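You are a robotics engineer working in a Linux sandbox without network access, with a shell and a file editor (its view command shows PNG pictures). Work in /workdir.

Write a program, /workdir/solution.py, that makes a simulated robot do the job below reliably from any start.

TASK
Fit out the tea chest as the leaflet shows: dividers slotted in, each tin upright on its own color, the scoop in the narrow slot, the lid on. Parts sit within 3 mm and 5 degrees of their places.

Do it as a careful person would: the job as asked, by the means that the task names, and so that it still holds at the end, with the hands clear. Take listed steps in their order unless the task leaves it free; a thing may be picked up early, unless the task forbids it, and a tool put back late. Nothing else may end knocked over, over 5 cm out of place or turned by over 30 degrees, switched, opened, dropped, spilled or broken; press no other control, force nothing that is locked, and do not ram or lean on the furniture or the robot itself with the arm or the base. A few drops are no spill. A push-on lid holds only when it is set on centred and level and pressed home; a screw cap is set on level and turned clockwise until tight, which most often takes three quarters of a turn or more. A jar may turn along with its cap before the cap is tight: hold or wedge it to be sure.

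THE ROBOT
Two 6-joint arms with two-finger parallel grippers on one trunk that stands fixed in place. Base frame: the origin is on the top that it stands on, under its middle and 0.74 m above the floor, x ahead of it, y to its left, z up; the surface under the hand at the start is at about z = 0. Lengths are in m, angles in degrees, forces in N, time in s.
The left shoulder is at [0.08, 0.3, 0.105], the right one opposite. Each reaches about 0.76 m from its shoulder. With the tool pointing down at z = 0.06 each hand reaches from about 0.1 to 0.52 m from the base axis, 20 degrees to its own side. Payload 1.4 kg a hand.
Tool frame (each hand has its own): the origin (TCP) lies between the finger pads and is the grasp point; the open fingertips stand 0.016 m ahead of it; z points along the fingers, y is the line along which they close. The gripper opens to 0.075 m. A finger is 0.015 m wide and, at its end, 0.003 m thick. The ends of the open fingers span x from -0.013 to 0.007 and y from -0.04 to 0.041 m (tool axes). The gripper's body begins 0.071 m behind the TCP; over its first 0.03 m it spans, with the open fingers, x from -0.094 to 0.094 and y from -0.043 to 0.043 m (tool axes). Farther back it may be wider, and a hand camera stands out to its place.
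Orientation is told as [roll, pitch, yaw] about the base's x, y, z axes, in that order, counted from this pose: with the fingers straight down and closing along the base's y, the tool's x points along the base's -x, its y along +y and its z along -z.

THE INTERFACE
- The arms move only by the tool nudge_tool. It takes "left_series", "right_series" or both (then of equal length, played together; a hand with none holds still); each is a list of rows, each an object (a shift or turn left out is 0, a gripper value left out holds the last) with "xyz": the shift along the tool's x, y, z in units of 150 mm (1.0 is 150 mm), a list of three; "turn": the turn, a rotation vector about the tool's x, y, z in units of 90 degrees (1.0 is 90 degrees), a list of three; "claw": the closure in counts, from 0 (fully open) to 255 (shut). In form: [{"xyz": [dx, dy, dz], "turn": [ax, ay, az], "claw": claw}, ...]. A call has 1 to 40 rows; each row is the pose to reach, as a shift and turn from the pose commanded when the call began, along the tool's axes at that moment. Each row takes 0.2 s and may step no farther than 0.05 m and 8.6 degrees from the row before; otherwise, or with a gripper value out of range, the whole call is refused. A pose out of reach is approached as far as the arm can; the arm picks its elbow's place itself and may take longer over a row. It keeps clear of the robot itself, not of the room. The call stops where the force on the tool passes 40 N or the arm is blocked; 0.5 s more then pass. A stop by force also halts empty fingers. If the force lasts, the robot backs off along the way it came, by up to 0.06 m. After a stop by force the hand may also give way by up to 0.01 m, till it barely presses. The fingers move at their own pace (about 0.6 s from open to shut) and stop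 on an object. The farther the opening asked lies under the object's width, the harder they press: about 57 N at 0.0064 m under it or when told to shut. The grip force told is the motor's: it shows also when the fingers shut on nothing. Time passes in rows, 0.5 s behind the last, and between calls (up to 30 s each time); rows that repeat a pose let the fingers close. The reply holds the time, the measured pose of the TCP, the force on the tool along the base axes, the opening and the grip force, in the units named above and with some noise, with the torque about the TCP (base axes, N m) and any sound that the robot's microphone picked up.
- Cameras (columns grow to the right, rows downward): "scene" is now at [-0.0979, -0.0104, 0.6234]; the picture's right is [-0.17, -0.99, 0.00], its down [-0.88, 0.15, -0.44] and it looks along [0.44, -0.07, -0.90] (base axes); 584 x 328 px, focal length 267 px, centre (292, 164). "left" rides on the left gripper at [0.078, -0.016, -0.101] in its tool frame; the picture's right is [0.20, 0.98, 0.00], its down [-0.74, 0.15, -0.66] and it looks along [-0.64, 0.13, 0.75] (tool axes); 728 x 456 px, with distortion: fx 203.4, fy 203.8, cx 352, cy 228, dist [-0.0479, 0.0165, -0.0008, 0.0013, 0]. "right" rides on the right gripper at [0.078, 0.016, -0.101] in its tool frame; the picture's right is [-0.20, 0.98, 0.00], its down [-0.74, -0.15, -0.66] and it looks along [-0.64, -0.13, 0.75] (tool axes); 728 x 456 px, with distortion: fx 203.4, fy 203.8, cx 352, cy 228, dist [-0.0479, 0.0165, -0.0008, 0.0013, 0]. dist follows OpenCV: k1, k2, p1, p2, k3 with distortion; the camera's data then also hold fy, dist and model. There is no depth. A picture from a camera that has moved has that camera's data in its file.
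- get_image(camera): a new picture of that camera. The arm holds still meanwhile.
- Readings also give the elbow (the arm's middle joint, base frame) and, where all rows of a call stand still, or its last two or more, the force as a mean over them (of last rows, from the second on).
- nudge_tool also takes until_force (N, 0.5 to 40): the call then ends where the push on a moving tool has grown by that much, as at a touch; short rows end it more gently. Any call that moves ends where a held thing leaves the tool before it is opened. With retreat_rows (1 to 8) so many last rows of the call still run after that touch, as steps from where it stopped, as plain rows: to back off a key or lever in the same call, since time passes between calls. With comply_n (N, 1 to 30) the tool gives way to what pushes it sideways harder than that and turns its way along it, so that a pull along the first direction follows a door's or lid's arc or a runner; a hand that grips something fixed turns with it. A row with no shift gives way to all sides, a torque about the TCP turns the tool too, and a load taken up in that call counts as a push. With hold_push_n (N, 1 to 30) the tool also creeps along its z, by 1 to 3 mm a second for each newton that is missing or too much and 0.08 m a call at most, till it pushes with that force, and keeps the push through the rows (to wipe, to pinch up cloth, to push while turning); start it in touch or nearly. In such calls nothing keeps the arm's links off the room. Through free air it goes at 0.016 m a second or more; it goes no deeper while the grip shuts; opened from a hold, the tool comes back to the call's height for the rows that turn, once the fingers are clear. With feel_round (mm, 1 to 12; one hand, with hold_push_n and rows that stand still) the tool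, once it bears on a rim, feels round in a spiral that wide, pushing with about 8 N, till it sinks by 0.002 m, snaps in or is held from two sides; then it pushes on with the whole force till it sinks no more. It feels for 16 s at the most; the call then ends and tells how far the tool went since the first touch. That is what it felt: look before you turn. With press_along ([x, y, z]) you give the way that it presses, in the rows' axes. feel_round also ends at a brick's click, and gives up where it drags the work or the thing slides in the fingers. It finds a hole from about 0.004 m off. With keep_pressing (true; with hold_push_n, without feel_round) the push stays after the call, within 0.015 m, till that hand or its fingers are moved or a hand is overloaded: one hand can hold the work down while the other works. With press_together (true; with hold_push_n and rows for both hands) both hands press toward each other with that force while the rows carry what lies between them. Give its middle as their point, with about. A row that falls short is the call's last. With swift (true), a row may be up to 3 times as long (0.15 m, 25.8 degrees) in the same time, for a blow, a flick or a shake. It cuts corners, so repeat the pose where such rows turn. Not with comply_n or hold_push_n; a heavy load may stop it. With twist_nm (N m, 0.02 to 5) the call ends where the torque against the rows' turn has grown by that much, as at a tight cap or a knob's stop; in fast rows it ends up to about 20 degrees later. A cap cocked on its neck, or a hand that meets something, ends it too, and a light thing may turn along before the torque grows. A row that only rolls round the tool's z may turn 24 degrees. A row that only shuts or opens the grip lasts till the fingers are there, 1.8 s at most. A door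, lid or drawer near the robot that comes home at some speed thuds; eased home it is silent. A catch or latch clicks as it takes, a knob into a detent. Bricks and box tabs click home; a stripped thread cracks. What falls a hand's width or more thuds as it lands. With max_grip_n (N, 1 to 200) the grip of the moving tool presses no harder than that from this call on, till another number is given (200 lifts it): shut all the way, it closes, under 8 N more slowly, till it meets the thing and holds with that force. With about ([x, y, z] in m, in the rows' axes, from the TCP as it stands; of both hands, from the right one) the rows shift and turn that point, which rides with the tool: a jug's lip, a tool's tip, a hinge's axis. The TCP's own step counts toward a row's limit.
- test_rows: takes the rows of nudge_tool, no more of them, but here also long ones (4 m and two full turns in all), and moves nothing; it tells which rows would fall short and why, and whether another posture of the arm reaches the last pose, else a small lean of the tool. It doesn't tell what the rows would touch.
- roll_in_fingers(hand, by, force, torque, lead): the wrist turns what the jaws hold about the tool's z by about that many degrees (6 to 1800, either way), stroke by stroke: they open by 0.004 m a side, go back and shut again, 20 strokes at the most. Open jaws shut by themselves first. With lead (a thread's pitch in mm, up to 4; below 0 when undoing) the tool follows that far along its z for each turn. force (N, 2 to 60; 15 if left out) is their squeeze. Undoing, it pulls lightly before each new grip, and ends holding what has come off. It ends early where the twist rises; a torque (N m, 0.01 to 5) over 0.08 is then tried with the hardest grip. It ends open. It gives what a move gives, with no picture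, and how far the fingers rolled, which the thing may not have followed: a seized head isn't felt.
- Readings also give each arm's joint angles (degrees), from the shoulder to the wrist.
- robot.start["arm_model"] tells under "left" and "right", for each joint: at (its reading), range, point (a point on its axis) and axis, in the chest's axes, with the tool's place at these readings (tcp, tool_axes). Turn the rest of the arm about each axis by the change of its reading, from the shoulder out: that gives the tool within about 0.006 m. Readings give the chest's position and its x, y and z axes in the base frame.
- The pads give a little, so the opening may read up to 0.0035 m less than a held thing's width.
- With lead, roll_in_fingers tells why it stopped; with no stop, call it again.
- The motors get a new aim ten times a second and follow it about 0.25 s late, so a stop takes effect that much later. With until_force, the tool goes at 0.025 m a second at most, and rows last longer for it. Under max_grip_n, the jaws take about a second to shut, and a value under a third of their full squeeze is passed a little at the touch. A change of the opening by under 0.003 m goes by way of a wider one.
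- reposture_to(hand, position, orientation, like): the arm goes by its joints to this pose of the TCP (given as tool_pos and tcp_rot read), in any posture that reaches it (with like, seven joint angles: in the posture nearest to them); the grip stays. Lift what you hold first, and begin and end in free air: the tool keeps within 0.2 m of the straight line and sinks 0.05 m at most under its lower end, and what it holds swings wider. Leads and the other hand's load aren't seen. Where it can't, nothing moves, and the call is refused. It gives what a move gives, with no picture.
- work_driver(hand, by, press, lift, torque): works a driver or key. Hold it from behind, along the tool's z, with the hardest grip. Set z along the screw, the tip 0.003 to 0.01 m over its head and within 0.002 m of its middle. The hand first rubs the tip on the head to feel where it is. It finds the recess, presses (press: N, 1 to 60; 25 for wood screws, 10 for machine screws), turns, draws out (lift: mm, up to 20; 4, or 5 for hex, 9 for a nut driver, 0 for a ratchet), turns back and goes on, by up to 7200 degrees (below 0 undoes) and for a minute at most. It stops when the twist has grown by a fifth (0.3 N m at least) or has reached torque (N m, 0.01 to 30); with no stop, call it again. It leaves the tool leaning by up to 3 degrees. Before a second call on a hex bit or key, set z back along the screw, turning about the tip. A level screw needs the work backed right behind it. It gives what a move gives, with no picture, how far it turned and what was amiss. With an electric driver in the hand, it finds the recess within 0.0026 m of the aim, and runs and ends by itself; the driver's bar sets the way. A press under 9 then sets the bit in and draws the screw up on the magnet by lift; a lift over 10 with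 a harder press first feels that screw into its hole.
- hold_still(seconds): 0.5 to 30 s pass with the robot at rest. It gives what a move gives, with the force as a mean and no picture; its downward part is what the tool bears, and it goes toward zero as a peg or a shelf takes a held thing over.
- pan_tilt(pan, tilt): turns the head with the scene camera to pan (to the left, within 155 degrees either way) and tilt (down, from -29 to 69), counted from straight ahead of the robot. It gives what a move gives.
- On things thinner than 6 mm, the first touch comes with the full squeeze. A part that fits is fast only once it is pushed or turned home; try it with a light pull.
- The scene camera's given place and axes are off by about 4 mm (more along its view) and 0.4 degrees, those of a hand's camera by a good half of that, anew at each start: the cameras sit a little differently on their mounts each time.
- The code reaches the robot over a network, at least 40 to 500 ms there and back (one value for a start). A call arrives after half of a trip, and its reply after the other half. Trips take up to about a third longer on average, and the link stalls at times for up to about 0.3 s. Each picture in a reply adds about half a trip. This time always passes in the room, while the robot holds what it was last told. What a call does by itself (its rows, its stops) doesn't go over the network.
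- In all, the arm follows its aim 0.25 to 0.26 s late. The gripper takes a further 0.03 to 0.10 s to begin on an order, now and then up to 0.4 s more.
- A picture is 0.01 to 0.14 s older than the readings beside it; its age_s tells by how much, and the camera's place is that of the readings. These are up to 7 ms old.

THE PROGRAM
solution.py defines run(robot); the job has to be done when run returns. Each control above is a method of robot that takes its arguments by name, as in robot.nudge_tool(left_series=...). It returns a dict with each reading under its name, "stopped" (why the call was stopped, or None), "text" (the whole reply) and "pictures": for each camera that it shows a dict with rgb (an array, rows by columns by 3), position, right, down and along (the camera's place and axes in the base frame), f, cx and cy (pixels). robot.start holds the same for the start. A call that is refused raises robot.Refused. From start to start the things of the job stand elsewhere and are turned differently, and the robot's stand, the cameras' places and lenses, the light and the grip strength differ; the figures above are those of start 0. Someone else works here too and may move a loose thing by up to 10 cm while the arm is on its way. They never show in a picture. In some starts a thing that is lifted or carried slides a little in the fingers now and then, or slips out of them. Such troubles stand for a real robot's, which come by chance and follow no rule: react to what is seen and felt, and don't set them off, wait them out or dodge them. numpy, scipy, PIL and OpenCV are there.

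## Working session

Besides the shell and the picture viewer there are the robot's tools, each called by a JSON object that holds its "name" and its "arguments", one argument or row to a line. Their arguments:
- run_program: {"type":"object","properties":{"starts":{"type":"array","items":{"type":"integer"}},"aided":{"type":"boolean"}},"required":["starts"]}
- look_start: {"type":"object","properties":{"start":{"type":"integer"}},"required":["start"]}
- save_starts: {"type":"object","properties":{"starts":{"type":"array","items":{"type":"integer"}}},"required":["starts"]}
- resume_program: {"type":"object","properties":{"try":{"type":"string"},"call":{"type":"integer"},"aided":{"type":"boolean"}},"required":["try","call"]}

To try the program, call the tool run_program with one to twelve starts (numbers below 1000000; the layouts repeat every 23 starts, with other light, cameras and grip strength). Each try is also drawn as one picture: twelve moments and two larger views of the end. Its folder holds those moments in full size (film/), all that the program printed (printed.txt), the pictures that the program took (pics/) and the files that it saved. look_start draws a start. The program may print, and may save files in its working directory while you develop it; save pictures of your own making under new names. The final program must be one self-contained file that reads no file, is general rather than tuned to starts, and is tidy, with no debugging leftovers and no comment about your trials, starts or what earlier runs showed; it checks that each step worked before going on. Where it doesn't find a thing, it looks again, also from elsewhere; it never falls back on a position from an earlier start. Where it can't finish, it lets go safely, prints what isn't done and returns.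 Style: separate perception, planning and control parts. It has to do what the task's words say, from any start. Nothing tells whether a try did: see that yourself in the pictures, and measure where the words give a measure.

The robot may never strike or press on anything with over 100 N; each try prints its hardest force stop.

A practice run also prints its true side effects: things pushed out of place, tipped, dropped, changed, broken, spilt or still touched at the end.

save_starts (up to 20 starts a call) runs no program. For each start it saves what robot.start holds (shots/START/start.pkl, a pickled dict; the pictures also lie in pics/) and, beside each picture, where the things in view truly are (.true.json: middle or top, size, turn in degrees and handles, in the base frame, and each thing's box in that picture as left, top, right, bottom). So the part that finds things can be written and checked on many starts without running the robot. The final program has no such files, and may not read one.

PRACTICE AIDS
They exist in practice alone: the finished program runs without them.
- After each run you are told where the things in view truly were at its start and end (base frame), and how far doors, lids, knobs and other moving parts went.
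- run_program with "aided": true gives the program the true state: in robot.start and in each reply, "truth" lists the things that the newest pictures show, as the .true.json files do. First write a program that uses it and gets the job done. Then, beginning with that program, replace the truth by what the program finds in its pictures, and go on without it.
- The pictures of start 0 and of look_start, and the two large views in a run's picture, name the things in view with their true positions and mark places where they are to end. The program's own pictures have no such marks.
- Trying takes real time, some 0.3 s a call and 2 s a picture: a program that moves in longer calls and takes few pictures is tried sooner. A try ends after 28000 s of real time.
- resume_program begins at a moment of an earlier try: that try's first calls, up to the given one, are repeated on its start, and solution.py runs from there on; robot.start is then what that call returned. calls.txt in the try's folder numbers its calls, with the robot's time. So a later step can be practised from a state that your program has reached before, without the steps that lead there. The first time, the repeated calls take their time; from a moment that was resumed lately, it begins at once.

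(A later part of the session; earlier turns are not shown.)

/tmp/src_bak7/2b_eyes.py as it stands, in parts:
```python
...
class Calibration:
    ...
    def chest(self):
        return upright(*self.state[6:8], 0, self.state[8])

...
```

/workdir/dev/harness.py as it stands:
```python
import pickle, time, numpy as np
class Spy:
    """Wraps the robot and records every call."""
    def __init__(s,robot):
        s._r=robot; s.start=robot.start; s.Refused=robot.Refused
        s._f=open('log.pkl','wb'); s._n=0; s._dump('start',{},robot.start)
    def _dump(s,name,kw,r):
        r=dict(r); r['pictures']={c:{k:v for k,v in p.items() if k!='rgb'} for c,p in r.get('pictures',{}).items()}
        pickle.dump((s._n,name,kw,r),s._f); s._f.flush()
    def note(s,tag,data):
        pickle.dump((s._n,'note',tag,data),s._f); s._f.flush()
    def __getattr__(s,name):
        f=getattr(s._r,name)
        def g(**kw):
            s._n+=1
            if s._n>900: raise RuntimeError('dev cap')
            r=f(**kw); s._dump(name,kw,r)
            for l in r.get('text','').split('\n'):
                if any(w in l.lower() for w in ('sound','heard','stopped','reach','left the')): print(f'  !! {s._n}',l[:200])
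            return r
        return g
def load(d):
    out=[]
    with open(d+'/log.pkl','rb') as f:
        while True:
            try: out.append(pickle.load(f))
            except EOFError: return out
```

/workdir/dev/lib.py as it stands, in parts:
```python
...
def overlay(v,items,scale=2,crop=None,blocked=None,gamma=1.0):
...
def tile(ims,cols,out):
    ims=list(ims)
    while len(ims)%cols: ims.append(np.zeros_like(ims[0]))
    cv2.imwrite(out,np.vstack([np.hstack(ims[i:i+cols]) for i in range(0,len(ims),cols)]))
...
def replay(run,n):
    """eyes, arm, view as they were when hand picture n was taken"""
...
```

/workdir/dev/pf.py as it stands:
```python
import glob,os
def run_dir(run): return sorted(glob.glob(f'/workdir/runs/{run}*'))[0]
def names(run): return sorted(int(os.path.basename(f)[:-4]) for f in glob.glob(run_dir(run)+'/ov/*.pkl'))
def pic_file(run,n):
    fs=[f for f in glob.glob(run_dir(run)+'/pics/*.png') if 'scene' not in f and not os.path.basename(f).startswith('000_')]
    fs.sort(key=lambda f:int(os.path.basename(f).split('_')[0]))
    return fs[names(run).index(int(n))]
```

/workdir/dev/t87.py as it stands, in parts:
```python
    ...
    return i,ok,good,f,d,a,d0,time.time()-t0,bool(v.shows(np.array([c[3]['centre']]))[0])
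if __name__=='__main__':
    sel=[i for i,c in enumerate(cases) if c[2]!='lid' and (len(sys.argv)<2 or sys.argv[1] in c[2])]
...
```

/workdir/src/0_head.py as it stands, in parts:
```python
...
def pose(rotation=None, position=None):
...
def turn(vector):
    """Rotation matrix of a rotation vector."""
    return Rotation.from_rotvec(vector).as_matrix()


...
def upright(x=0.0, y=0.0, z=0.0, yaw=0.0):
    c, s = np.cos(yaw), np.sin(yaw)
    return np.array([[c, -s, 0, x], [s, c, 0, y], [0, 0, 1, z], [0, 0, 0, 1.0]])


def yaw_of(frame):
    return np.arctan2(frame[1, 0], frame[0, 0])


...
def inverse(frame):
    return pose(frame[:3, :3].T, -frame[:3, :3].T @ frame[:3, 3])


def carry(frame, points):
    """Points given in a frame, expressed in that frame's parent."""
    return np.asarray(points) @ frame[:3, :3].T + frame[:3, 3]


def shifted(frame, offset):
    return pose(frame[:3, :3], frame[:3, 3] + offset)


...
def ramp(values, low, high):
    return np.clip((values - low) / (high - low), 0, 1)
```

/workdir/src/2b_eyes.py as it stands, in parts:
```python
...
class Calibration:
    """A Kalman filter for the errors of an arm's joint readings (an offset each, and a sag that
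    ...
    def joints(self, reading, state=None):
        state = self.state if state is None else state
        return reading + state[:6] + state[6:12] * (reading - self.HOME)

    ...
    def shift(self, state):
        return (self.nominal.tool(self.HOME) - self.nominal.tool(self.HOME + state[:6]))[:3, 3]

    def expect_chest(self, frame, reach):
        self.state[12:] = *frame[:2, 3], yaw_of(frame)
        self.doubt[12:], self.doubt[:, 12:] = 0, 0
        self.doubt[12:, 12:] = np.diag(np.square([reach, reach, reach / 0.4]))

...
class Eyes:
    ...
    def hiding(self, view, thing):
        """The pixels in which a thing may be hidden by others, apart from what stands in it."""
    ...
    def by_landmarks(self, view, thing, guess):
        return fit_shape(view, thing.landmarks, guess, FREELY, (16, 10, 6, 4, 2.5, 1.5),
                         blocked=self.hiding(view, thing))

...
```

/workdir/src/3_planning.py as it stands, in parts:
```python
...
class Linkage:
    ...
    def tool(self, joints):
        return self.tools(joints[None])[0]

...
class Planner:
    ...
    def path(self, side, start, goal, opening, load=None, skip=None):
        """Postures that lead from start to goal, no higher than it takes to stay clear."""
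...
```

```bash
cd /workdir/dev; cat ov.py; python3 ov.py 051_start239 381,385,399,421 2 0.55; cp ../view/a.png ../view/b.png; grep -n "\[3[5-7][0-9]\]" ../runs/051_start239/trace.txt | tail -12 | cut -c1-150; grep -n "chest r" ../runs/051_start239/trace.txt | awk '{print $2,$4,$6}' | tr '\n' ';' | cut -c1-2500
```

```text
import sys,glob,cv2,numpy as np
d=sys.argv[1]; names=sys.argv[2].split(','); cols=int(sys.argv[3]) if len(sys.argv)>3 else 2; sc=float(sys.argv[4]) if len(sys.argv)>4 else .6
crop=[int(x) for x in sys.argv[5].split(',')] if len(sys.argv)>5 else None
ims=[]
for n in names:
    im=cv2.imread(glob.glob(f'/workdir/runs/{d}*/ov/{int(n):03d}.jpg')[0])
    if crop: im=im[crop[1]:crop[3],crop[0]:crop[2]].copy(); cv2.putText(im,n,(4,20),0,.7,(0,255,255),2)
    ims.append(cv2.resize(im,None,fx=sc,fy=sc,interpolation=cv2.INTER_AREA))
while len(ims)%cols: ims.append(ims[0]*0)
cv2.imwrite('/workdir/view/a.png',np.vstack([np.hstack(ims[i:i+cols]) for i in range(0,len(ims),cols)]))
454:    [371] held 0.51 n 24 | 0.77 n 38 [ 0.2 -0.   0.1] [ 0.  -1.6 -0. ] | 0.77 n 38 [ 0.1 -0.   1.3] [-0.  -0.6 -0. ]
455:    [371] chest r0 sup 0.82 n 197 d [-0.6 -0.9  0.3] [ 0.1  0.  -0.1]
457:    [373] held 0.53 n 25 | 0.69 n 33 [ 0.2 -0.   0.1] [ 0.  -1.5 -0. ] | 0.71 n 34 [ 0.1 -0.   1.4] [ 0.  -0.5 -0. ]
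458:    [373] chest r0 sup 0.83 n 202 d [0.  0.1 0.4] [ 0.1 -0.1 -0. ]
460:    [376] chest r0 sup 0.86 n 297 d [0.4 1.2 0.1] [-0.2  0.4  0.1]
461:    [376] scoop within sup 0.85 n 75 [ 0.16 -0.45 -0.  ] [-0.2  0.1  0.8]
462:    [376] blue tin within sup 0.94 n 48 [-0.71 -0.34  0.5 ] [ 0.1 -0.1 -0. ]
463:    [376] green tin within sup 0.86 n 55 [0.84 0.5  0.34] [ 0.2 -0.2  0. ]
464:    [376] red tin within sup 0.91 n 57 [0.59 0.19 0.07] [ 0.  -0.2 -0. ]
465:    [376] black tin within sup 0.00 n 0 [1.11 1.5  0.01] [0.1 0.  0. ]
466:    [376] purple tin within sup 0.80 n 55 [-0.89  0.16  0.23] [-0. -0.  0.]
467:    [376] yellow tin within sup 0.86 n 68 [ 0.88 -0.16 -0.49] [ 0.1 -0.1 -0. ]
[044] r0 0.19;[044] r0.04 0.84;[046] r0 0.86;[048] r0 0.87;[050] r0 0.86;[052] r0 0.86;[054] r0 0.89;[056] r0 0.91;[060] r0 0.82;[070] r0 0.83;[072] r0 0.85;[074] r0 0.80;[076] r0 0.83;[078] r0 0.86;[080] r0 0.89;[082] r0 0.89;[086] r0 0.82;[096] r0 0.69;[098] r0 0.71;[100] r0 0.75;[102] r0 0.72;[104] r0 0.73;[106] r0 0.72;[108] r0 0.77;[112] r0 0.69;[122] r0 0.64;[124] r0 0.63;[126] r0 0.66;[128] r0 0.67;[130] r0 0.68;[133] r0 0.65;[143] r0 0.70;[145] r0 0.70;[147] r0 0.74;[149] r0 0.75;[151] r0 0.74;[153] r0 0.80;[155] r0 0.78;[157] r0 0.77;[160] r0 0.75;[172] r0 0.66;[182] r0 0.84;[184] r0 0.80;[186] r0 0.81;[188] r0 0.82;[190] r0 0.79;[193] r0 0.82;[203] r0 0.65;[205] r0 0.68;[207] r0 0.70;[209] r0 0.69;[211] r0 0.74;[213] r0 0.77;[216] r0 0.71;[228] r0 0.60;[228] r0.04 0.62;[230] r0 0.74;[232] r0 0.64;[244] r0 0.74;[249] r0 0.30;[249] r0.04 0.44;[249] r0.13 0.44;[251] r0 0.41;[251] r0.04 0.72;[253] r0 0.50;[253] r0.04 0.80;[278] r0 0.16;[278] r0.04 0.60;[278] r0.13 0.60;[280] r0 0.57;[280] r0.04 0.59;[280] r0.13 0.59;[282] r0 0.60;[282] r0.04 0.66;[284] r0 0.62;[286] r0 0.67;[288] r0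 0.68;[290] r0 0.67;[292] r0 0.72;[294] r0 0.64;[296] r0 0.64;[298] r0 0.64;[300] r0 0.64;[302] r0 0.63;[304] r0 0.61;[307] r0 0.58;[307] r0.04 0.58;[307] r0.13 0.58;[309] r0 0.68;[311] r0 0.66;[314] r0 0.70;[317] r0 0.71;[319] r0 0.70;[321] r0 0.67;[323] r0 0.65;[325] r0 0.68;[327] r0 0.70;[330] r0 0.70;[340] r0 0.82;[342] r0 0.81;[344] r0 0.77;[346] r0 0.77;[348] r0 0.75;[351] r0 0.78;[361] r0 0.86;[363] r0 0.88;[365] r0 0.71;[367] r0 0.72;[369] r0 0.82;[371] r0 0.82;[373] r0 0.83;[376] r0 0.86;[381] r0 0.20;[381] r0.04 0.36;[381] r0.13 0.52;[392] r0 0.15;[392] r0.04 0.17;[392] r0.13 0.81;[399] r0 0.32;[399] r0.04 0.37;[399] r0.13 0.37;[410] r0 0.27;[410] r0.04 0.35;[410] r0.13 0.35;[421] r0 0.30;[421] r0.04 0.45;[421] r0.13 0.45;[438] r0 0.17;[438] r0.04 0.27;[438] r0.13 0.28;[449] r0 0.20;[449] r0.04 0.44;[449] r0.13 0.32;[460] r0 0.22;[460] r0.04 0.35;[460] r0.13 0.37;[471] r0 0.25;[471] r0.04 0.33;[471] r0.13 0.36;[482] r0 0.18;[482] r0.04 0.43;[482] r0.13 0.34;
```

View /workdir/view/b.png

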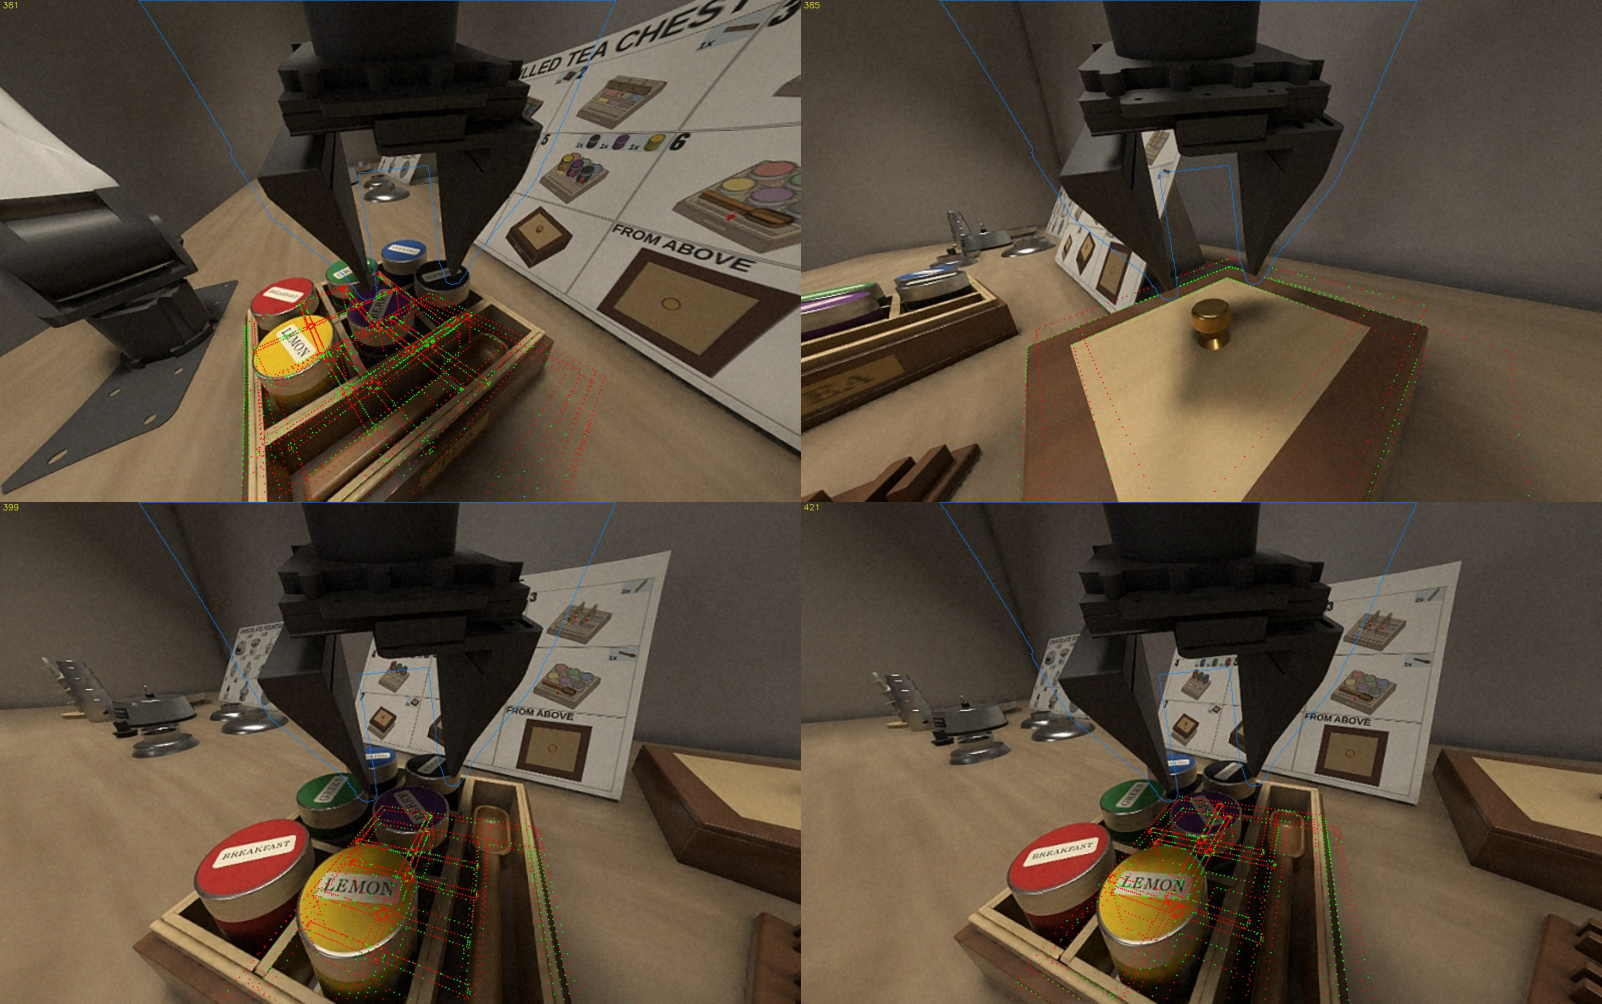

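```bash
cd /workdir/dev; cat > t90.py <<'EOF'
from lib import *
import os
run=sys.argv[1]; d=run_dir(run); last=None
for f in sorted(glob.glob(d+'/ov/*.pkl')):
    n=int(os.path.basename(f)[:-4]); eyes,side,p=pickle.load(open(f,'rb'))
    if side!=int(sys.argv[2]): continue
    a=eyes.arms[side]; c=a.calibration
    if last is None or np.abs(c.state[:6]-last).max()>0.25*DEG or n>int(sys.argv[3]):
        print(n,np.degrees(c.state[:6]).round(1),c.state[6:12].round(3),'sd',np.degrees(np.sqrt(np.diag(c.doubt)[:6])).round(1),'chest',c.state[12:14].round(3),eyes.workplace.chest.pose[:2,3].round(3) if eyes.workplace.chest.pose is not None else None,np.degrees(a.reading).round()); last=c.state[:6].copy()
EOF
python3 t90.py 051_start239 -1 375 | head -24
```

```text
22 [0. 0. 0. 0. 0. 0.] [0.    0.018 0.009 0.009 0.    0.   ] sd [0.7 1.  1.  2.  2.  3.5] chest [0. 0.] [0.249 0.177] [-70.  -9.  90.  85.  -0.  -0.]
251 [ 0.2 -1.1  0.1 -0.   1.4 -1.4] [0.    0.005 0.025 0.015 0.    0.   ] sd [0.6 0.9 0.9 1.3 0.3 1.6] chest [0.26  0.197] [0.26  0.197] [ 66.  18. 102.  53. -46. -78.]
253 [ 0.3 -2.2 -1.5 -2.4  2.3  4. ] [ 0.     0.031  0.073 -0.074  0.     0.   ] sd [0.6 0.9 0.9 1.3 0.2 1.5] chest [0.239 0.182] [0.239 0.182] [ 66.  17. 104.  52. -44. -79.]
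256 [ 0.4 -2.3 -1.6 -3.2  2.6  5. ] [ 0.     0.023  0.077 -0.101  0.     0.   ] sd [0.6 0.8 0.9 1.2 0.2 1.4] chest [0.237 0.178] [0.237 0.178] [ 67.  18. 108.  44. -44. -78.]
381 [ 0.4 -2.3 -1.6 -3.2  2.6  5. ] [ 0.     0.023  0.077 -0.101  0.     0.   ] sd [0.6 0.8 0.9 1.2 0.2 1.4] chest [0.237 0.178] [0.255 0.187] [ 65.  45.  43.  68.  -6. -10.]
383 [ 0.3 -5.2  1.2 -0.2  2.   1.2] [ 0.    -0.074  0.026 -0.117  0.     0.   ] sd [0.6 0.8 0.9 1.1 0.2 0.6] chest [0.226 0.273] [0.225 0.272] [ 22.  24.  83.  46. -19. -31.]
385 [ 0.2 -3.7  2.2 -1.9  1.6 -2.1] [ 0.    -0.098  0.032 -0.164  0.     0.   ] sd [0.6 0.8 0.9 1.  0.2 0.4] chest [0.219 0.275] [0.225 0.272] [ 23.  19.  92.  36. -18. -27.]
399 [ 0.2 -3.6  2.4 -1.6  1.4 -2.4] [ 0.    -0.095  0.04  -0.133  0.     0.   ] sd [0.6 0.8 0.9 1.  0.2 0.4] chest [0.22  0.275] [0.255 0.187] [71. 49. 40. 68. 14. 29.]
410 [ 0.2 -3.6  2.4 -1.6  1.4 -2.4] [ 0.    -0.095  0.04  -0.133  0.     0.   ] sd [0.6 0.8 0.9 1.  0.2 0.4] chest [0.252 0.177] [0.252 0.177] [71. 43. 49. 63. 13. 28.]
421 [ 0.2 -3.6  2.4 -1.6  1.4 -2.4] [ 0.    -0.095  0.04  -0.133  0.     0.   ] sd [0.6 0.8 0.9 1.  0.2 0.4] chest [0.252 0.177] [0.252 0.177] [71. 43. 48. 63. 14. 28.]
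423 [ 0.1 -5.   3.3  0.9  0.1 -3.5] [ 0.    -0.127  0.019 -0.118  0.     0.   ] sd [0.5 0.7 0.9 1.  0.2 0.4] chest [0.263 0.173] [0.263 0.173] [28. 19. 88. 36.  1.  5.]
425 [ 0.4 -5.4  3.2  0.3  0.8 -2.4] [ 0.    -0.112  0.019 -0.103  0.     0.   ] sd [0.5 0.7 0.9 1.  0.2 0.3] chest [0.263 0.176] [0.263 0.173] [27. 16. 96. 31. -1.  3.]
428 [ 0.5 -4.3  3.2 -1.9  1.4 -1.5] [ 0.    -0.122  0.009 -0.088  0.     0.   ] sd [0.5 0.7 0.9 1.  0.2 0.3] chest [0.259 0.183] [0.263 0.173] [ 27.  19. 100.  26.  -1.   3.]
432 [ 0.6 -4.   3.6 -2.6  1.6 -1.4] [ 0.    -0.133  0.002 -0.085  0.     0.   ] sd [0.5 0.7 0.9 1.  0.2 0.3] chest [0.258 0.184] [0.263 0.173] [ -1.   4. 105.  37.  -2.   1.]
438 [ 0.6 -4.   3.6 -2.6  1.6 -1.4] [ 0.    -0.133  0.002 -0.085  0.     0.   ] sd [0.5 0.7 0.9 1.  0.2 0.3] chest [0.258 0.184] [0.263 0.173] [70. 44. 47. 64. 12. 24.]
449 [ 0.6 -4.   3.6 -2.6  1.6 -1.4] [ 0.    -0.133  0.002 -0.085  0.     0.   ] sd [0.5 0.7 0.9 1.  0.2 0.3] chest [0.252 0.177] [0.252 0.177] [71. 45. 46. 65. 13. 27.]
460 [ 0.6 -4.   3.6 -2.6  1.6 -1.4] [ 0.    -0.133  0.002 -0.085  0.     0.   ] sd [0.5 0.7 0.9 1.  0.2 0.3] chest [0.252 0.177] [0.252 0.177] [71. 45. 46. 65. 13. 27.]
471 [ 0.6 -4.   3.6 -2.6  1.6 -1.4] [ 0.    -0.133  0.002 -0.085  0.     0.   ] sd [0.5 0.7 0.9 1.  0.2 0.3] chest [0.252 0.177] [0.252 0.177] [71. 45. 47. 65. 13. 27.]
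482 [ 0.6 -4.   3.6 -2.6  1.6 -1.4] [ 0.    -0.133  0.002 -0.085  0.     0.   ] sd [0.5 0.7 0.9 1.  0.2 0.3] chest [0.252 0.177] [0.252 0.177] [71. 45. 46. 65. 13. 27.]
```

```bash
cd /workdir/dev; cat > t91.py <<'EOF'
from lib import *
import os,re
K=[0,1,2,3,4,5,7,8,9]; P0=Calibration(1).doubt[np.ix_(K,K)]; x0=Calibration(1).state[K]
for d in sorted(glob.glob('/workdir/runs/047*')+glob.glob('/workdir/runs/051*')):
    last={}; big=[]; top={1:0,-1:0}; T=open(d+'/trace.txt').read()
    for f in sorted(glob.glob(d+'/ov/*.pkl')):
        n=int(os.path.basename(f)[:-4]); eyes,side,p=pickle.load(open(f,'rb')); c=eyes.arms[side].calibration
        x=c.state[K]; P=(c.doubt+c.DRIFT)[np.ix_(K,K)]
        if side in last:
            m,xl,Pl=last[side]; q=(x-xl)@np.linalg.solve(Pl,x-xl)
            if q>10:
                s=re.findall(r'\[%03d\] (\w+)[\w ]*? r[\d.]+ sup ([\d.]+)'%m,T); big.append(f"{m}:{q:.0f}({s[-1][0][:4]}{max(float(a[1]) for a in s)})" if s else f'{m}:{q:.0f}')
        last[side]=n,x,P; top[side]=max(top[side],(x-x0)@np.linalg.solve(P0,x-x0))
    print(d[-12:],[round(v) for v in top.values()],' '.join(big)[:230])
EOF
python3 t91.py
```

```text
047_start188 [15, 12] 116:13(gree0.86) 126:28(ches0.62) 319:19(ches0.76)
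047_start196 [4, 19] 120:16(ches0.56) 246:32(ches0.84)
047_start197 [2, 5] 
047_start198 [0, 7] 
047_start199 [19, 3] 180:26(ches0.65)
047_start200 [10, 5] 113:10(ches0.62) 304:17(ches0.87)
047_start201 [39, 11] 111:12(ches0.77) 126:18(gree0.86) 128:12(gree0.89) 182:13(ches0.73)
047_start202 [5, 23] 
047_start203 [44, 3] 188:123(ches0.84) 190:19(ches0.83) 192:12(ches0.84)
047_start204 [1, 3] 20:12(ches0.84)
047_start205 [6, 6] 70:13(divi0.6)
047_start206 [5, 4] 165:11(red0.89)
051_start231 [4, 1] 
051_start232 [2, 2] 
051_start233 [10, 9] 64:12(divi0.72) 125:19(ches0.81) 127:15(ches0.77) 182:10(ches0.66)
051_start234 [6, 1] 114:12(gree0.87) 122:21(ches0.63)
051_start235 [13, 7] 453:16(ches0.69)
051_start236 [18, 17] 133:15(gree0.76) 343:65(ches0.67)
051_start237 [10, 10] 166:76(ches0.6) 168:13(ches0.68) 297:32(ches0.61) 299:26(ches0.53) 351:21(ches0.66) 353:11(ches0.65) 404:26(ches0.81)
051_start238 [3, 6] 
051_start239 [6, 160] 230:14(ches0.74) 251:132(ches0.72) 253:14(ches0.8) 381:106(ches0.52) 383:49(lid0.91) 385:10(lid0.65) 421:86(ches0.45) 423:75(lid1.0) 425:108(lid0.97)
051_start240 [4, 9] 232:16(ches0.88) 234:11(ches0.82)
051_start241 [6, 3] 
051_start242 [4, 0] 126:38(ches0.81)
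```

```bash
cd /workdir/dev; cat > t92.py <<'EOF'
"""collects the sequences of calibration measurements"""
from lib import *
import os,re
out={}
for d in sorted(glob.glob('/workdir/runs/044*')+glob.glob('/workdir/runs/047*')+glob.glob('/workdir/runs/051*')):
    L={}
    for m in re.finditer(r'\[(\d+)\] ([\w ]+?) r([\d.]+) sup ([\d.]+) n (\d+) d \[(.*?)\] \[(.*?)\]',open(d+'/trace.txt').read()):
        L.setdefault(int(m[1]),{}).setdefault(m[2],[]).append((float(m[4]),int(m[5]),np.array(m[6].split(),float)/1000,np.radians(np.array(m[7].split(),float))))
    seq=[]; ns=sorted(int(os.path.basename(f)[:-4]) for f in glob.glob(d+'/ov/*.pkl')); S={n:pickle.load(open(f'{d}/ov/{n:03d}.pkl','rb')) for n in ns}
    for k,n in enumerate(ns):
        eyes,side,p=S[n]; a=eyes.arms[side]; w=eyes.workplace
        if n not in L or k+1==len(ns): continue
        if np.allclose(S[ns[k+1]][0].arms[side].calibration.state[:12],a.calibration.state[:12],atol=1e-9): continue
        name=list(L[n])[0]; th=[t for t in w.things if t.name==name]
        if not th or th[0].pose is None: continue
        s,pts,t,r=max(L[n][name],key=lambda f:f[0]**2*f[1])
        seq.append((n,side,name,a.reading,inverse(a.tool)@th[0].pose@pose(turn(r),t),th[0].errors,s,w.chest.pose))
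    out[d[-12:]]=seq
pickle.dump(out,open('/tmp/seq.pkl','wb')); print({k:len(v) for k,v in out.items()})
EOF
time python3 t92.py
cat > t93.py <<'EOF'
from lib import *
from multiprocessing import Pool
SEQ=pickle.load(open('/tmp/seq.pkl','rb'))
class C(Calibration):
    def learn(self,reading,in_tool,errors,support,o):
        def misfit(state):
            seen = shifted(self.nominal.tool(self.joints(reading, state)), self.shift(state)) @ in_tool
            yaw = yaw_of(upright(yaw=-state[14]) @ seen)
            return np.r_[seen[2, 3], seen[:2, 2], carry(seen, RIM * Z)[:2] - state[12:14], yaw][:len(noise)]
        noise = np.diag(np.repeat(errors, [1, 2, 2, 1][:len(errors)]) ** 2)*(1+o.get('soft',0)*ramp(support,o.get('hi',0.6),0.45))**2
        self.doubt += self.DRIFT*o.get('drift',1); first=misfit(self.state); P0=Calibration(1).doubt[:12,:12]
        if hasattr(self,'last'): self.doubt[:12,:12]+=P0*o.get('move',0)*min(1,np.abs(reading-self.last).max()/(60*DEG))
        self.last=reading
        for i in range(6):
            now = misfit(self.state)
            slopes = np.array([misfit(self.state + 1e-4 * unit) - now for unit in np.eye(len(self.state))]).T / 1e-4
            spread = slopes @ self.doubt @ slopes.T + noise
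            if now[3:] @ np.linalg.solve(spread[3:, 3:], now[3:]) > 18:
                self.expect_chest(self.linkage.tool(self.joints(reading)) @ in_tool, 0.1)
            elif i<5 and now[:3] @ np.linalg.solve(spread[:3,:3], now[:3]) > o.get('gate',1e9):
                self.doubt[:12,:12]+=o['fade']*P0*2**i
            else:
                gain = self.doubt @ slopes.T @ np.linalg.inv(spread)
                self.state = self.state - gain @ now; self.doubt -= gain @ slopes @ self.doubt
                self.linkage.base = self.nominal.base + self.shift(self.state); break
        return first
def ev(o):
    E=[]
    for k,seq in SEQ.items():
        c={s:C(s) for s in (1,-1)}; last={}
        for s in c: c[s].expect_chest(seq[0][7],0.012)
        for n,side,name,reading,in_tool,errors,sup,_ in seq:
            e=c[side].learn(reading,in_tool,errors,sup,o); far=side in last and np.abs(reading-last[side]).max()>12*DEG; last[side]=reading
            if sup>0.6 and name not in('scoop',) and 'divider' not in name: E.append((far,abs(e[0])*1000,np.hypot(*e[1:3])/DEG,np.hypot(*e[3:5])*1000 if len(e)>3 else np.nan,k=='051_start239'))
    E=np.array(E,float); s=str(o)
    for far in (1,0):
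        A=E[(E[:,0]==far)&(E[:,4]==0)]; s+=f"\n    {'far ' if far else 'near'} n{len(A)} "+' | '.join(nm+' '+str(np.nanpercentile(A[:,j],[50,90,99,99.8] if nm!='xy' else [50,80,90]).round(1)) for j,nm in ((1,'z'),(2,'lean'),(3,'xy')))
    return s+'\n    239: '+str(np.sort(E[E[:,4]==1][:,1])[-5:].round(1))
if __name__=='__main__':
    for r in Pool(2).imap(ev,eval(sys.argv[1])): print(r)
EOF
time python3 t93.py "[{},dict(soft=8),dict(soft=8,gate=14,fade=0.05),dict(soft=8,move=0.01),dict(soft=8,move=0.05),dict(soft=8,move=0.01,gate=14,fade=0.05)]"
```

```text
{'044_start184': 107, '044_start185': 110, '044_start186': 147, '044_start187': 111, '044_start188': 124, '044_start189': 109, '044_start190': 66, '044_start191': 109, '044_start192': 112, '044_start193': 179, '044_start194': 102, '044_start195': 112, '047_start188': 133, '047_start196': 107, '047_start197': 115, '047_start198': 107, '047_start199': 116, '047_start200': 131, '047_start201': 115, '047_start202': 111, '047_start203': 121, '047_start204': 112, '047_start205': 138, '047_start206': 118, '051_start231': 126, '051_start232': 125, '051_start233': 145, '051_start234': 98, '051_start235': 169, '051_start236': 132, '051_start237': 137, '051_start238': 106, '051_start239': 145, '051_start240': 120, '051_start241': 97, '051_start242': 105}
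{}
    far  n747 z [0.9 3.  7.4 8.5] | lean [0.5 1.3 2.5 3.2] | xy [1.4 3.1 5.6]
    near n2651 z [0.5 1.6 3.7 6.3] | lean [0.2 0.8 2.1 3.7] | xy [0.6 1.1 1.5]
    239: [ 3.6  6.9  7.7 10.5 14.6]
{'soft': 8}
    far  n747 z [0.9 2.9 7.4 8.4] | lean [0.5 1.3 2.5 3.2] | xy [1.4 3.1 5.5]
    near n2651 z [0.5 1.6 3.7 6.3] | lean [0.2 0.8 2.1 3.7] | xy [0.6 1.1 1.5]
    239: [ 3.2  4.6  6.9  8.6 13.9]
{'soft': 8, 'gate': 14, 'fade': 0.05}
    far  n747 z [ 0.9  3.3  7.9 11. ] | lean [0.6 1.4 2.6 3.6] | xy [1.4 3.2 6. ]
    near n2651 z [0.5 1.4 3.1 6.2] | lean [0.2 0.8 2.2 3.6] | xy [0.6 1.1 1.5]
    239: [ 5.3  5.3  5.8  9.7 13.9]
{'soft': 8, 'move': 0.01}
    far  n747 z [0.9 3.  6.8 8.3] | lean [0.6 1.4 2.5 3.2] | xy [1.4 3.  5.5]
    near n2651 z [0.4 1.4 3.5 6. ] | lean [0.2 0.8 2.1 3.7] | xy [0.6 1.1 1.6]
    239: [ 3.2  4.7  6.4  8.7 13.9]
{'soft': 8, 'move': 0.05}
    far  n747 z [1.  3.  7.1 8.2] | lean [0.6 1.4 2.5 3.2] | xy [1.7 3.4 5.6]
    near n2651 z [0.4 1.2 3.2 6.2] | lean [0.2 0.7 2.1 3.6] | xy [0.6 1.1 1.6]
    239: [ 4.8  4.9  6.   8.  13.9]
{'soft': 8, 'move': 0.01, 'gate': 14, 'fade': 0.05}
    far  n747 z [ 0.9  3.2  7.9 11. ] | lean [0.6 1.4 2.6 3.6] | xy [1.5 3.  6. ]
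    near n2651 z [0.4 1.3 3.  6.2] | lean [0.2 0.8 2.1 3.6] | xy [0.6 1.1 1.5]
    239: [ 5.3  5.6  5.7  9.8 13.9]
real	0m7.262s
user	0m5.087s
sys	0m0.818s

real	1m2.512s
user	1m59.603s
sys	0m0.178s
```

```bash
cd /workdir/dev; grep -A3 -E "\[(244|249|251|253|256|278)\]" ../runs/051_start239/trace.txt | cut -c1-150 | head -40; python3 ov.py 051_start239 249,251,253,256 2 0.55
```

```text
    [244] chest r0 sup 0.74 n 360 d [ 2.2 -1.4  1.9] [-0.5  0.1 -0.3]
    [244] fallen purple tin sup 0.62 n 87 merit 33 [119.  68.  23.] 3 True
  plan fallen purple tin -1  8.9
    [249] chest r0 sup 0.30 n 128 d [ 0.4 -3.3 -0.6] [-0.9 -0.5 -1.1]
    [249] chest r0.04 sup 0.44 n 166 d [ 2.   3.6 -1.7] [-0.6  2.4  1.3]
    [249] chest r0.13 sup 0.44 n 166 d [ 2.   3.6 -1.7] [-0.6  2.4  1.3]
    [249] fallen purple tin sup 0.72 n 89 merit 46 [109.  82.  29.] -3 False
    [251] chest r0 sup 0.41 n 116 d [-0.7 -1.5  3.2] [ 1.1 -0.6  0.6]
    [251] chest r0.04 sup 0.72 n 194 d [-12.2   3.8  14.6] [ 2.6 -1.3 -1.7]
    [251] fallen purple tin sup 0.65 n 75 merit 32 [93. 74. 24.] -1 False
    [253] chest r0 sup 0.50 n 150 d [-0.3 -3.7  2.3] [-0.1  0.4  0.4]
    [253] chest r0.04 sup 0.80 n 269 d [ 0.6 -0.   3.6] [ 1.3 -0.2 -1.2]
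    [253] fallen purple tin sup 0.74 n 86 merit 47 [89. 72. 22.] -1 True
    [256] fallen purple tin sup 0.81 n 60 merit 39 [88. 73. 21.] -1 True
  width 0.0456 held vs plan [ 0.7 -0.9  1.2] [-1.  -0.5 -1.6] [ 67.  15. 109.  45. -42. -73.]
  plan fallen purple tin -1  3.68
  plan purple tin -1 relay 7.28
--
    [278] held 0.86 n 56 | 0.83 n 54 [ 0.1 -0.   0. ] [-0.   0.6 -0. ] | 0.83 n 54 [ 0.1 -0.   0. ] [-0.   0.6 -0. ]
    [278] chest r0 sup 0.16 n 135 d [-0.9  2.2 -7.6] [1.3 1.6 0.1]
    [278] chest r0.04 sup 0.60 n 681 d [20.2  7.6  1.3] [-0.  -0.1  5.1]
    [278] chest r0.13 sup 0.60 n 681 d [20.2  7.6  1.3] [-0.  -0.1  5.1]
  plan purple tin 1  0.38
  seat [-44.  -7. 123.  64.   0.  80.]
    [280] held 0.75 n 49 | 0.82 n 54 [-0.  -0.   0.1] [-0.  -0.5 -0. ] | 0.79 n 52 [-0.1 -0.   0.3] [-0.  -0.6 -0. ]
```

View /workdir/view/a.png

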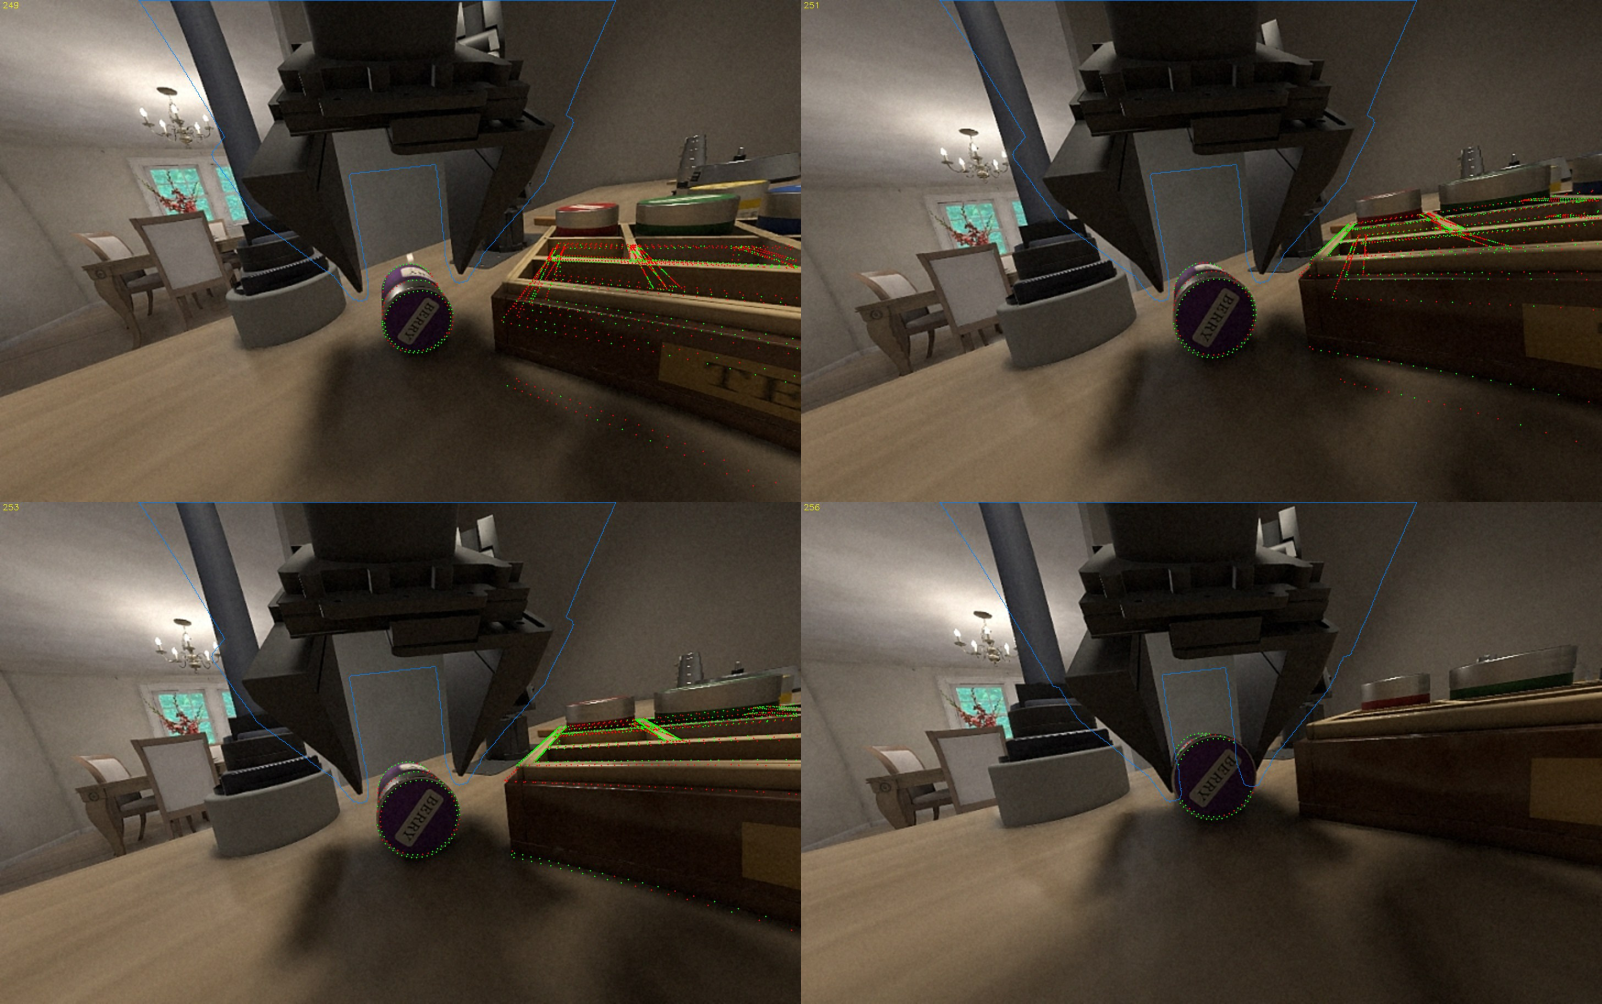

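```bash
cd /workdir/dev; cat > t94.py <<'EOF'
from lib import *
ims=[]
for n in (575,577,597,617):
    eyes,arm,v=replay('051_start235',n); ch=eyes.workplace.chest; arm.part.pose=arm.tool@arm.held
    f=eyes.by_landmarks(v,ch,ch.pose); print(n,f.support,f.points)
    ims.append(cv2.resize(overlay(v,[(ch.landmarks,f.pose),(arm.part.shape,arm.part.pose)],2,blocked=eyes.hiding(v,ch)),None,fx=.55,fy=.55,interpolation=cv2.INTER_AREA))
tile(ims,2,'/workdir/view/a.png')
EOF
python3 t94.py; grep -E "!!" ../runs/051_start235/trace.txt
```

```text
575 0.9925373134328358 132
577 0.0 0
597 0.4970588235294118 90
617 0.5029411764705882 91
  !! 142 heard: thud
```

View /workdir/view/a.png

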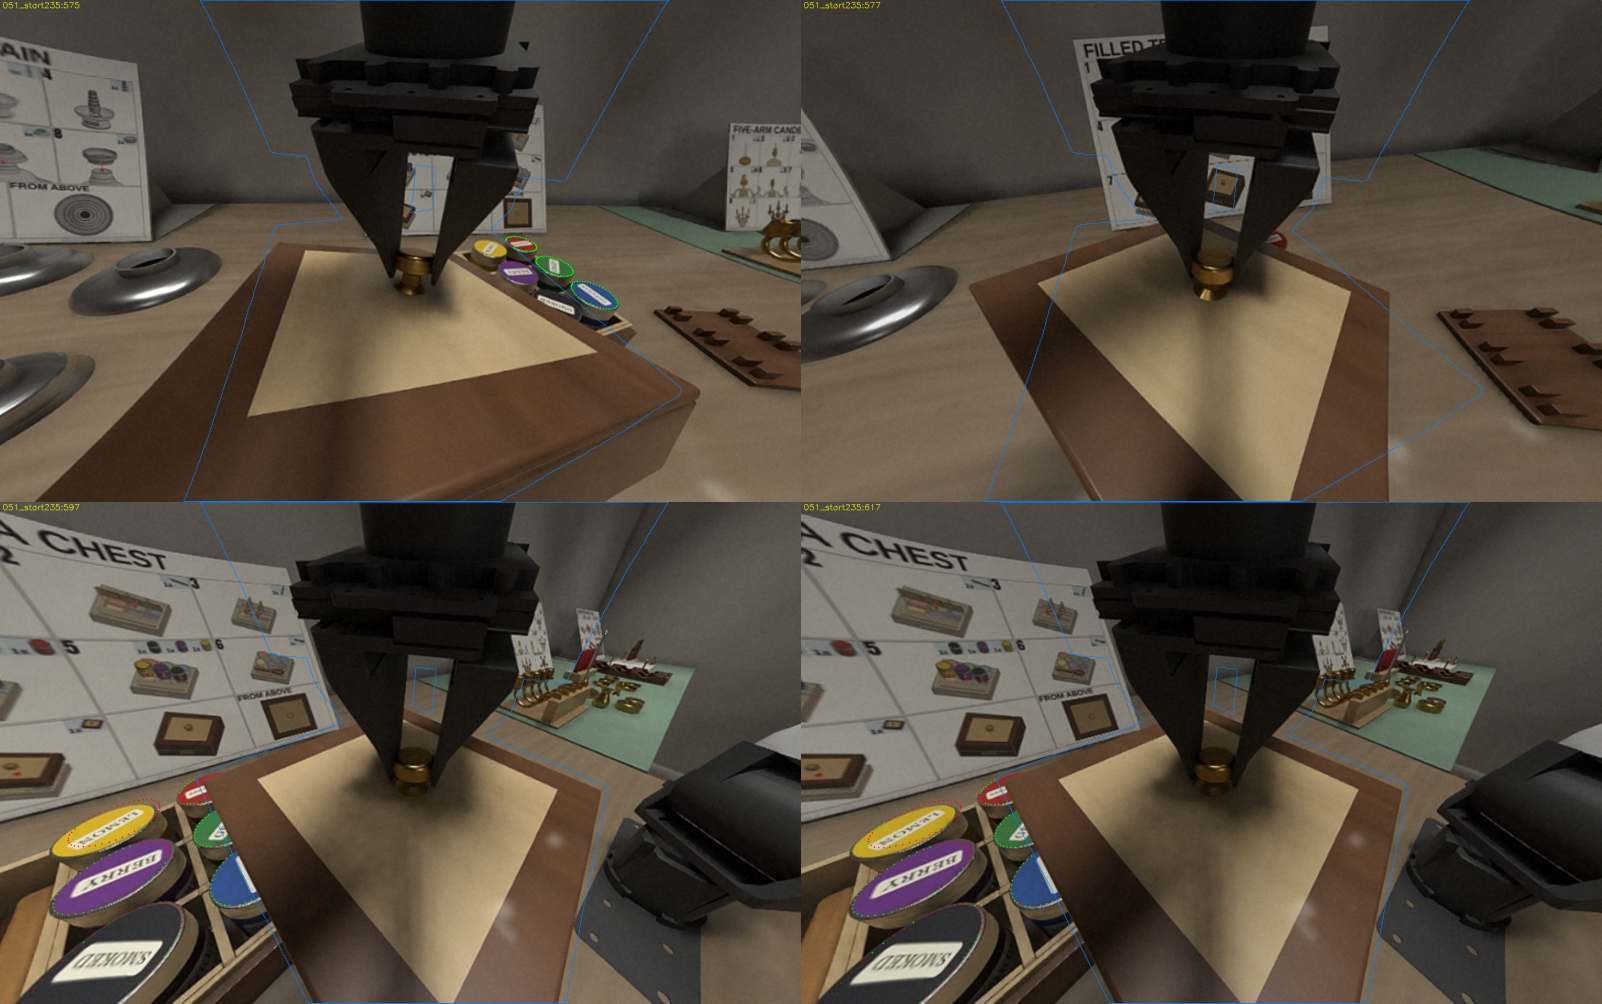

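```bash
cd /workdir/dev; grep -h "  check " ../runs/04[2-9]*/trace.txt ../runs/05*/trace.txt | awk '{printf "%s/%s ", $2,$4}'; echo; for s in 234 238 241 242; do echo "--- $s"; grep -E "fallen|INJECT|find" ../runs/051_start$s/trace.txt | awk '/INJECT/{n++} n>=2' | cut -c1-110 | head -14; done
```

```text
0.93/0.0029 0.95/0.0013 0.94/0.0025 0.89/0.0025 0.99/0.0037 0.96/0.0038 0.84/0.0055 0.95/0.003 0.95/0.0027 0.89/0.0035 0.93/0.0028 0.77/0.0065 0.7/0.0016 0.97/0.0018 0.93/0.0014 0.9/0.0033 0.95/0.0021 0.95/0.002 0.94/0.0025 0.92/0.0018 0.95/0.0017 0.95/0.0015 0.94/0.0012 0.97/0.0018 0.82/0.0017 0.96/0.0016 0.65/0.0045 0.82/0.002 0.99/0.0009 0.97/0.0024 0.83/0.0018 0.9/0.001 0.91/0.0009 0.94/0.0014 0.99/0.0033 0.82/0.0028 0.66/0.007 0.68/0.0038 0.91/0.0042 0.81/0.0012 0.8/0.0028 0.94/0.004 0.97/0.0026 0.99/0.0016 0.91/0.0019 0.93/0.0093 0.97/0.002 0.91/0.002 0.95/0.0017 0.99/0.0014 0.5/0.0087 0.5/0.0079 0.48/0.0079 0.51/0.0078 0.51/0.0079 0.52/0.008 0.47/0.0078 0.94/0.0015 0.84/0.0023 0.91/0.0026 
--- 234
  INJECT black tin row 6 of 16 [0.3513, 0.0836, 0.1543]
    [245] fallen black tin sup 0.63 n 70 merit 27 [484. -15.  20.] -6 False
  SETBACK the fallen black tin isn't where it was
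  find 249 {'fal': np.float64(1.25)}
  find 255 {'fal': np.float64(1.25)}
  find 257 {'fal': np.float64(1.25)}
  find 259 {'fal': np.float64(1.25)}
  find 261 {'fal': np.float64(1.25)}
  find 263 {'fal': np.float64(1.25)}
  find 265 {'fal': np.float64(1.25)}
  find 267 {'fal': np.float64(1.25)}
  find 269 {'fal': np.float64(1.25)}
  SETBACK the fallen black tin is out of reach
  find 273 {'fal': np.float64(1.14)}
--- 238
  INJECT yellow tin row 7 of 19 [0.053 0.001 0.183]
    [248] fallen yellow tin sup 0.71 n 64 merit 33 [318.  -4.  62.] -51 False
  plan fallen yellow tin -1  inf
  SETBACK the fallen yellow tin is out of reach
  find 252 {'fal': np.float64(1.14)}
  find 258 {'fal': np.float64(1.14)}
  find 260 {'fal': np.float64(1.14)}
  find 262 {'fal': np.float64(1.21)}
  find 264 {'fal': np.float64(1.21)}
  find 266 {'fal': np.float64(1.21)}
  find 268 {'fal': np.float64(1.21)}
  find 270 {'fal': np.float64(1.21)}
  find 272 {'fal': np.float64(1.21)}
    [274] fallen yellow tin sup 0.78 n 87 merit 52 [319.  -1.  64.] -52 False
--- 241
  INJECT yellow tin row 13 of 26 [ 0.046 -0.049  0.193]
    [252] fallen yellow tin sup 0.81 n 85 merit 56 [505.  59.  52.] 35 False
  plan fallen yellow tin -1  inf
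  SETBACK the fallen yellow tin is out of reach
  find 255 {'fal': np.float64(1.06)}
  find 261 {'fal': np.float64(1.06)}
  find 263 {'fal': np.float64(1.06)}
  find 265 {'fal': np.float64(1.06)}
  find 267 {'fal': np.float64(1.06)}
  find 271 {'fal': np.float64(1.06)}
  find 273 {'fal': np.float64(1.06)}
  find 275 {'fal': np.float64(1.06)}
  find 277 {'fal': np.float64(1.06)}
  find 281 {'fal': np.float64(1.06)}
--- 242
  INJECT yellow tin row 13 of 24 [-0.007  0.007  0.202]
    [248] fallen yellow tin sup 0.27 n 25 merit 2 [246. 154.  50.] -57 False
  SETBACK the fallen yellow tin isn't where it was
  find 252 {'fal': np.float64(1.03)}
  find 258 {'fal': np.float64(1.03)}
  find 260 {'fal': np.float64(1.12)}
  find 262 {'fal': np.float64(1.12)}
  find 264 {'fal': np.float64(1.12)}
  find 268 {'fal': np.float64(1.12)}
  find 270 {'fal': np.float64(1.12)}
  find 272 {'fal': np.float64(1.12)}
  find 274 {'fal': np.float64(1.12)}
  find 278 {'fal': np.float64(1.12)}
  find 280 {'fal': np.float64(1.12)}
```

```bash
cd /workdir/dev; for s in 234 238 241 242; do grep -E "fallen.*sup" ../runs/051_start$s/trace.txt | tail -7 | cut -c1-100; echo; done; python3 - <<'EOF'
import cv2,numpy as np,glob
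from pf import pic_file
ims=[]
for s,n in ((234,245),(238,274),(241,252),(242,248)):
    f=glob.glob(f'/workdir/runs/051_start{s}/ov/{n}.jpg'); im=cv2.imread(f[0]); ims.append(cv2.resize(im,None,fx=.55,fy=.55,interpolation=cv2.INTER_AREA))
cv2.imwrite('/workdir/view/a.png',np.vstack([np.hstack(ims[:2]),np.hstack(ims[2:])]))
EOF
```

```text
    [157] fallen red tin sup 0.88 n 83 merit 65 [437. 316.  29.] 89 False
    [245] fallen black tin sup 0.63 n 70 merit 27 [484. -15.  20.] -6 False
    [297] fallen black tin sup 0.57 n 64 merit 21 [391. 771.  39.] -37 False
    [397] fallen black tin sup 0.31 n 41 merit 4 [ 57. 235.  30.] -1 False
    [473] fallen black tin sup 0.44 n 79 merit 15 [262. 687.  23.] 84 False
    [500] fallen black tin sup 0.31 n 38 merit 4 [416. 618.  34.] -73 False

    [358] fallen yellow tin sup 0.77 n 94 merit 56 [317.  -3.  64.] -52 False
    [384] fallen yellow tin sup 0.81 n 89 merit 58 [319.  -2.  64.] -52 False
    [386] fallen yellow tin sup 0.69 n 60 merit 29 [319.  -4.  63.] -51 True
    [388] fallen yellow tin sup 0.39 n 37 merit 6 [272. -66.  61.] -41 False
    [416] fallen yellow tin sup 0.82 n 71 merit 48 [318.  -4.  63.] -51 False
    [442] fallen yellow tin sup 0.84 n 77 merit 55 [318.  -4.  63.] -52 False
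    [468] fallen yellow tin sup 0.82 n 91 merit 61 [317.  -2.  64.] -51 False

    [159] fallen red tin sup 0.90 n 83 merit 68 [488. 201.  29.] 89 False
    [252] fallen yellow tin sup 0.81 n 85 merit 56 [505.  59.  52.] 35 False
    [348] fallen yellow tin sup 0.69 n 97 merit 46 [507.  56.  49.] 36 False
    [534] fallen yellow tin sup 0.84 n 96 merit 68 [506.  59.  51.] 35 False

    [299] fallen yellow tin sup 0.67 n 128 merit 57 [491. 167.  21.] 1 False
    [349] fallen yellow tin sup 0.73 n 122 merit 65 [492. 166.  21.] 0 False
    [362] fallen yellow tin sup 0.73 n 125 merit 67 [491. 166.  22.] 0 False
    [375] fallen yellow tin sup 0.72 n 124 merit 65 [491. 166.  21.] 0 False
    [388] fallen yellow tin sup 0.76 n 128 merit 74 [491. 166.  21.] 0 False
    [401] fallen yellow tin sup 0.60 n 119 merit 43 [491. 168.  21.] 1 False
    [414] fallen yellow tin sup 0.73 n 125 merit 66 [491. 166.  22.] 1 False
```

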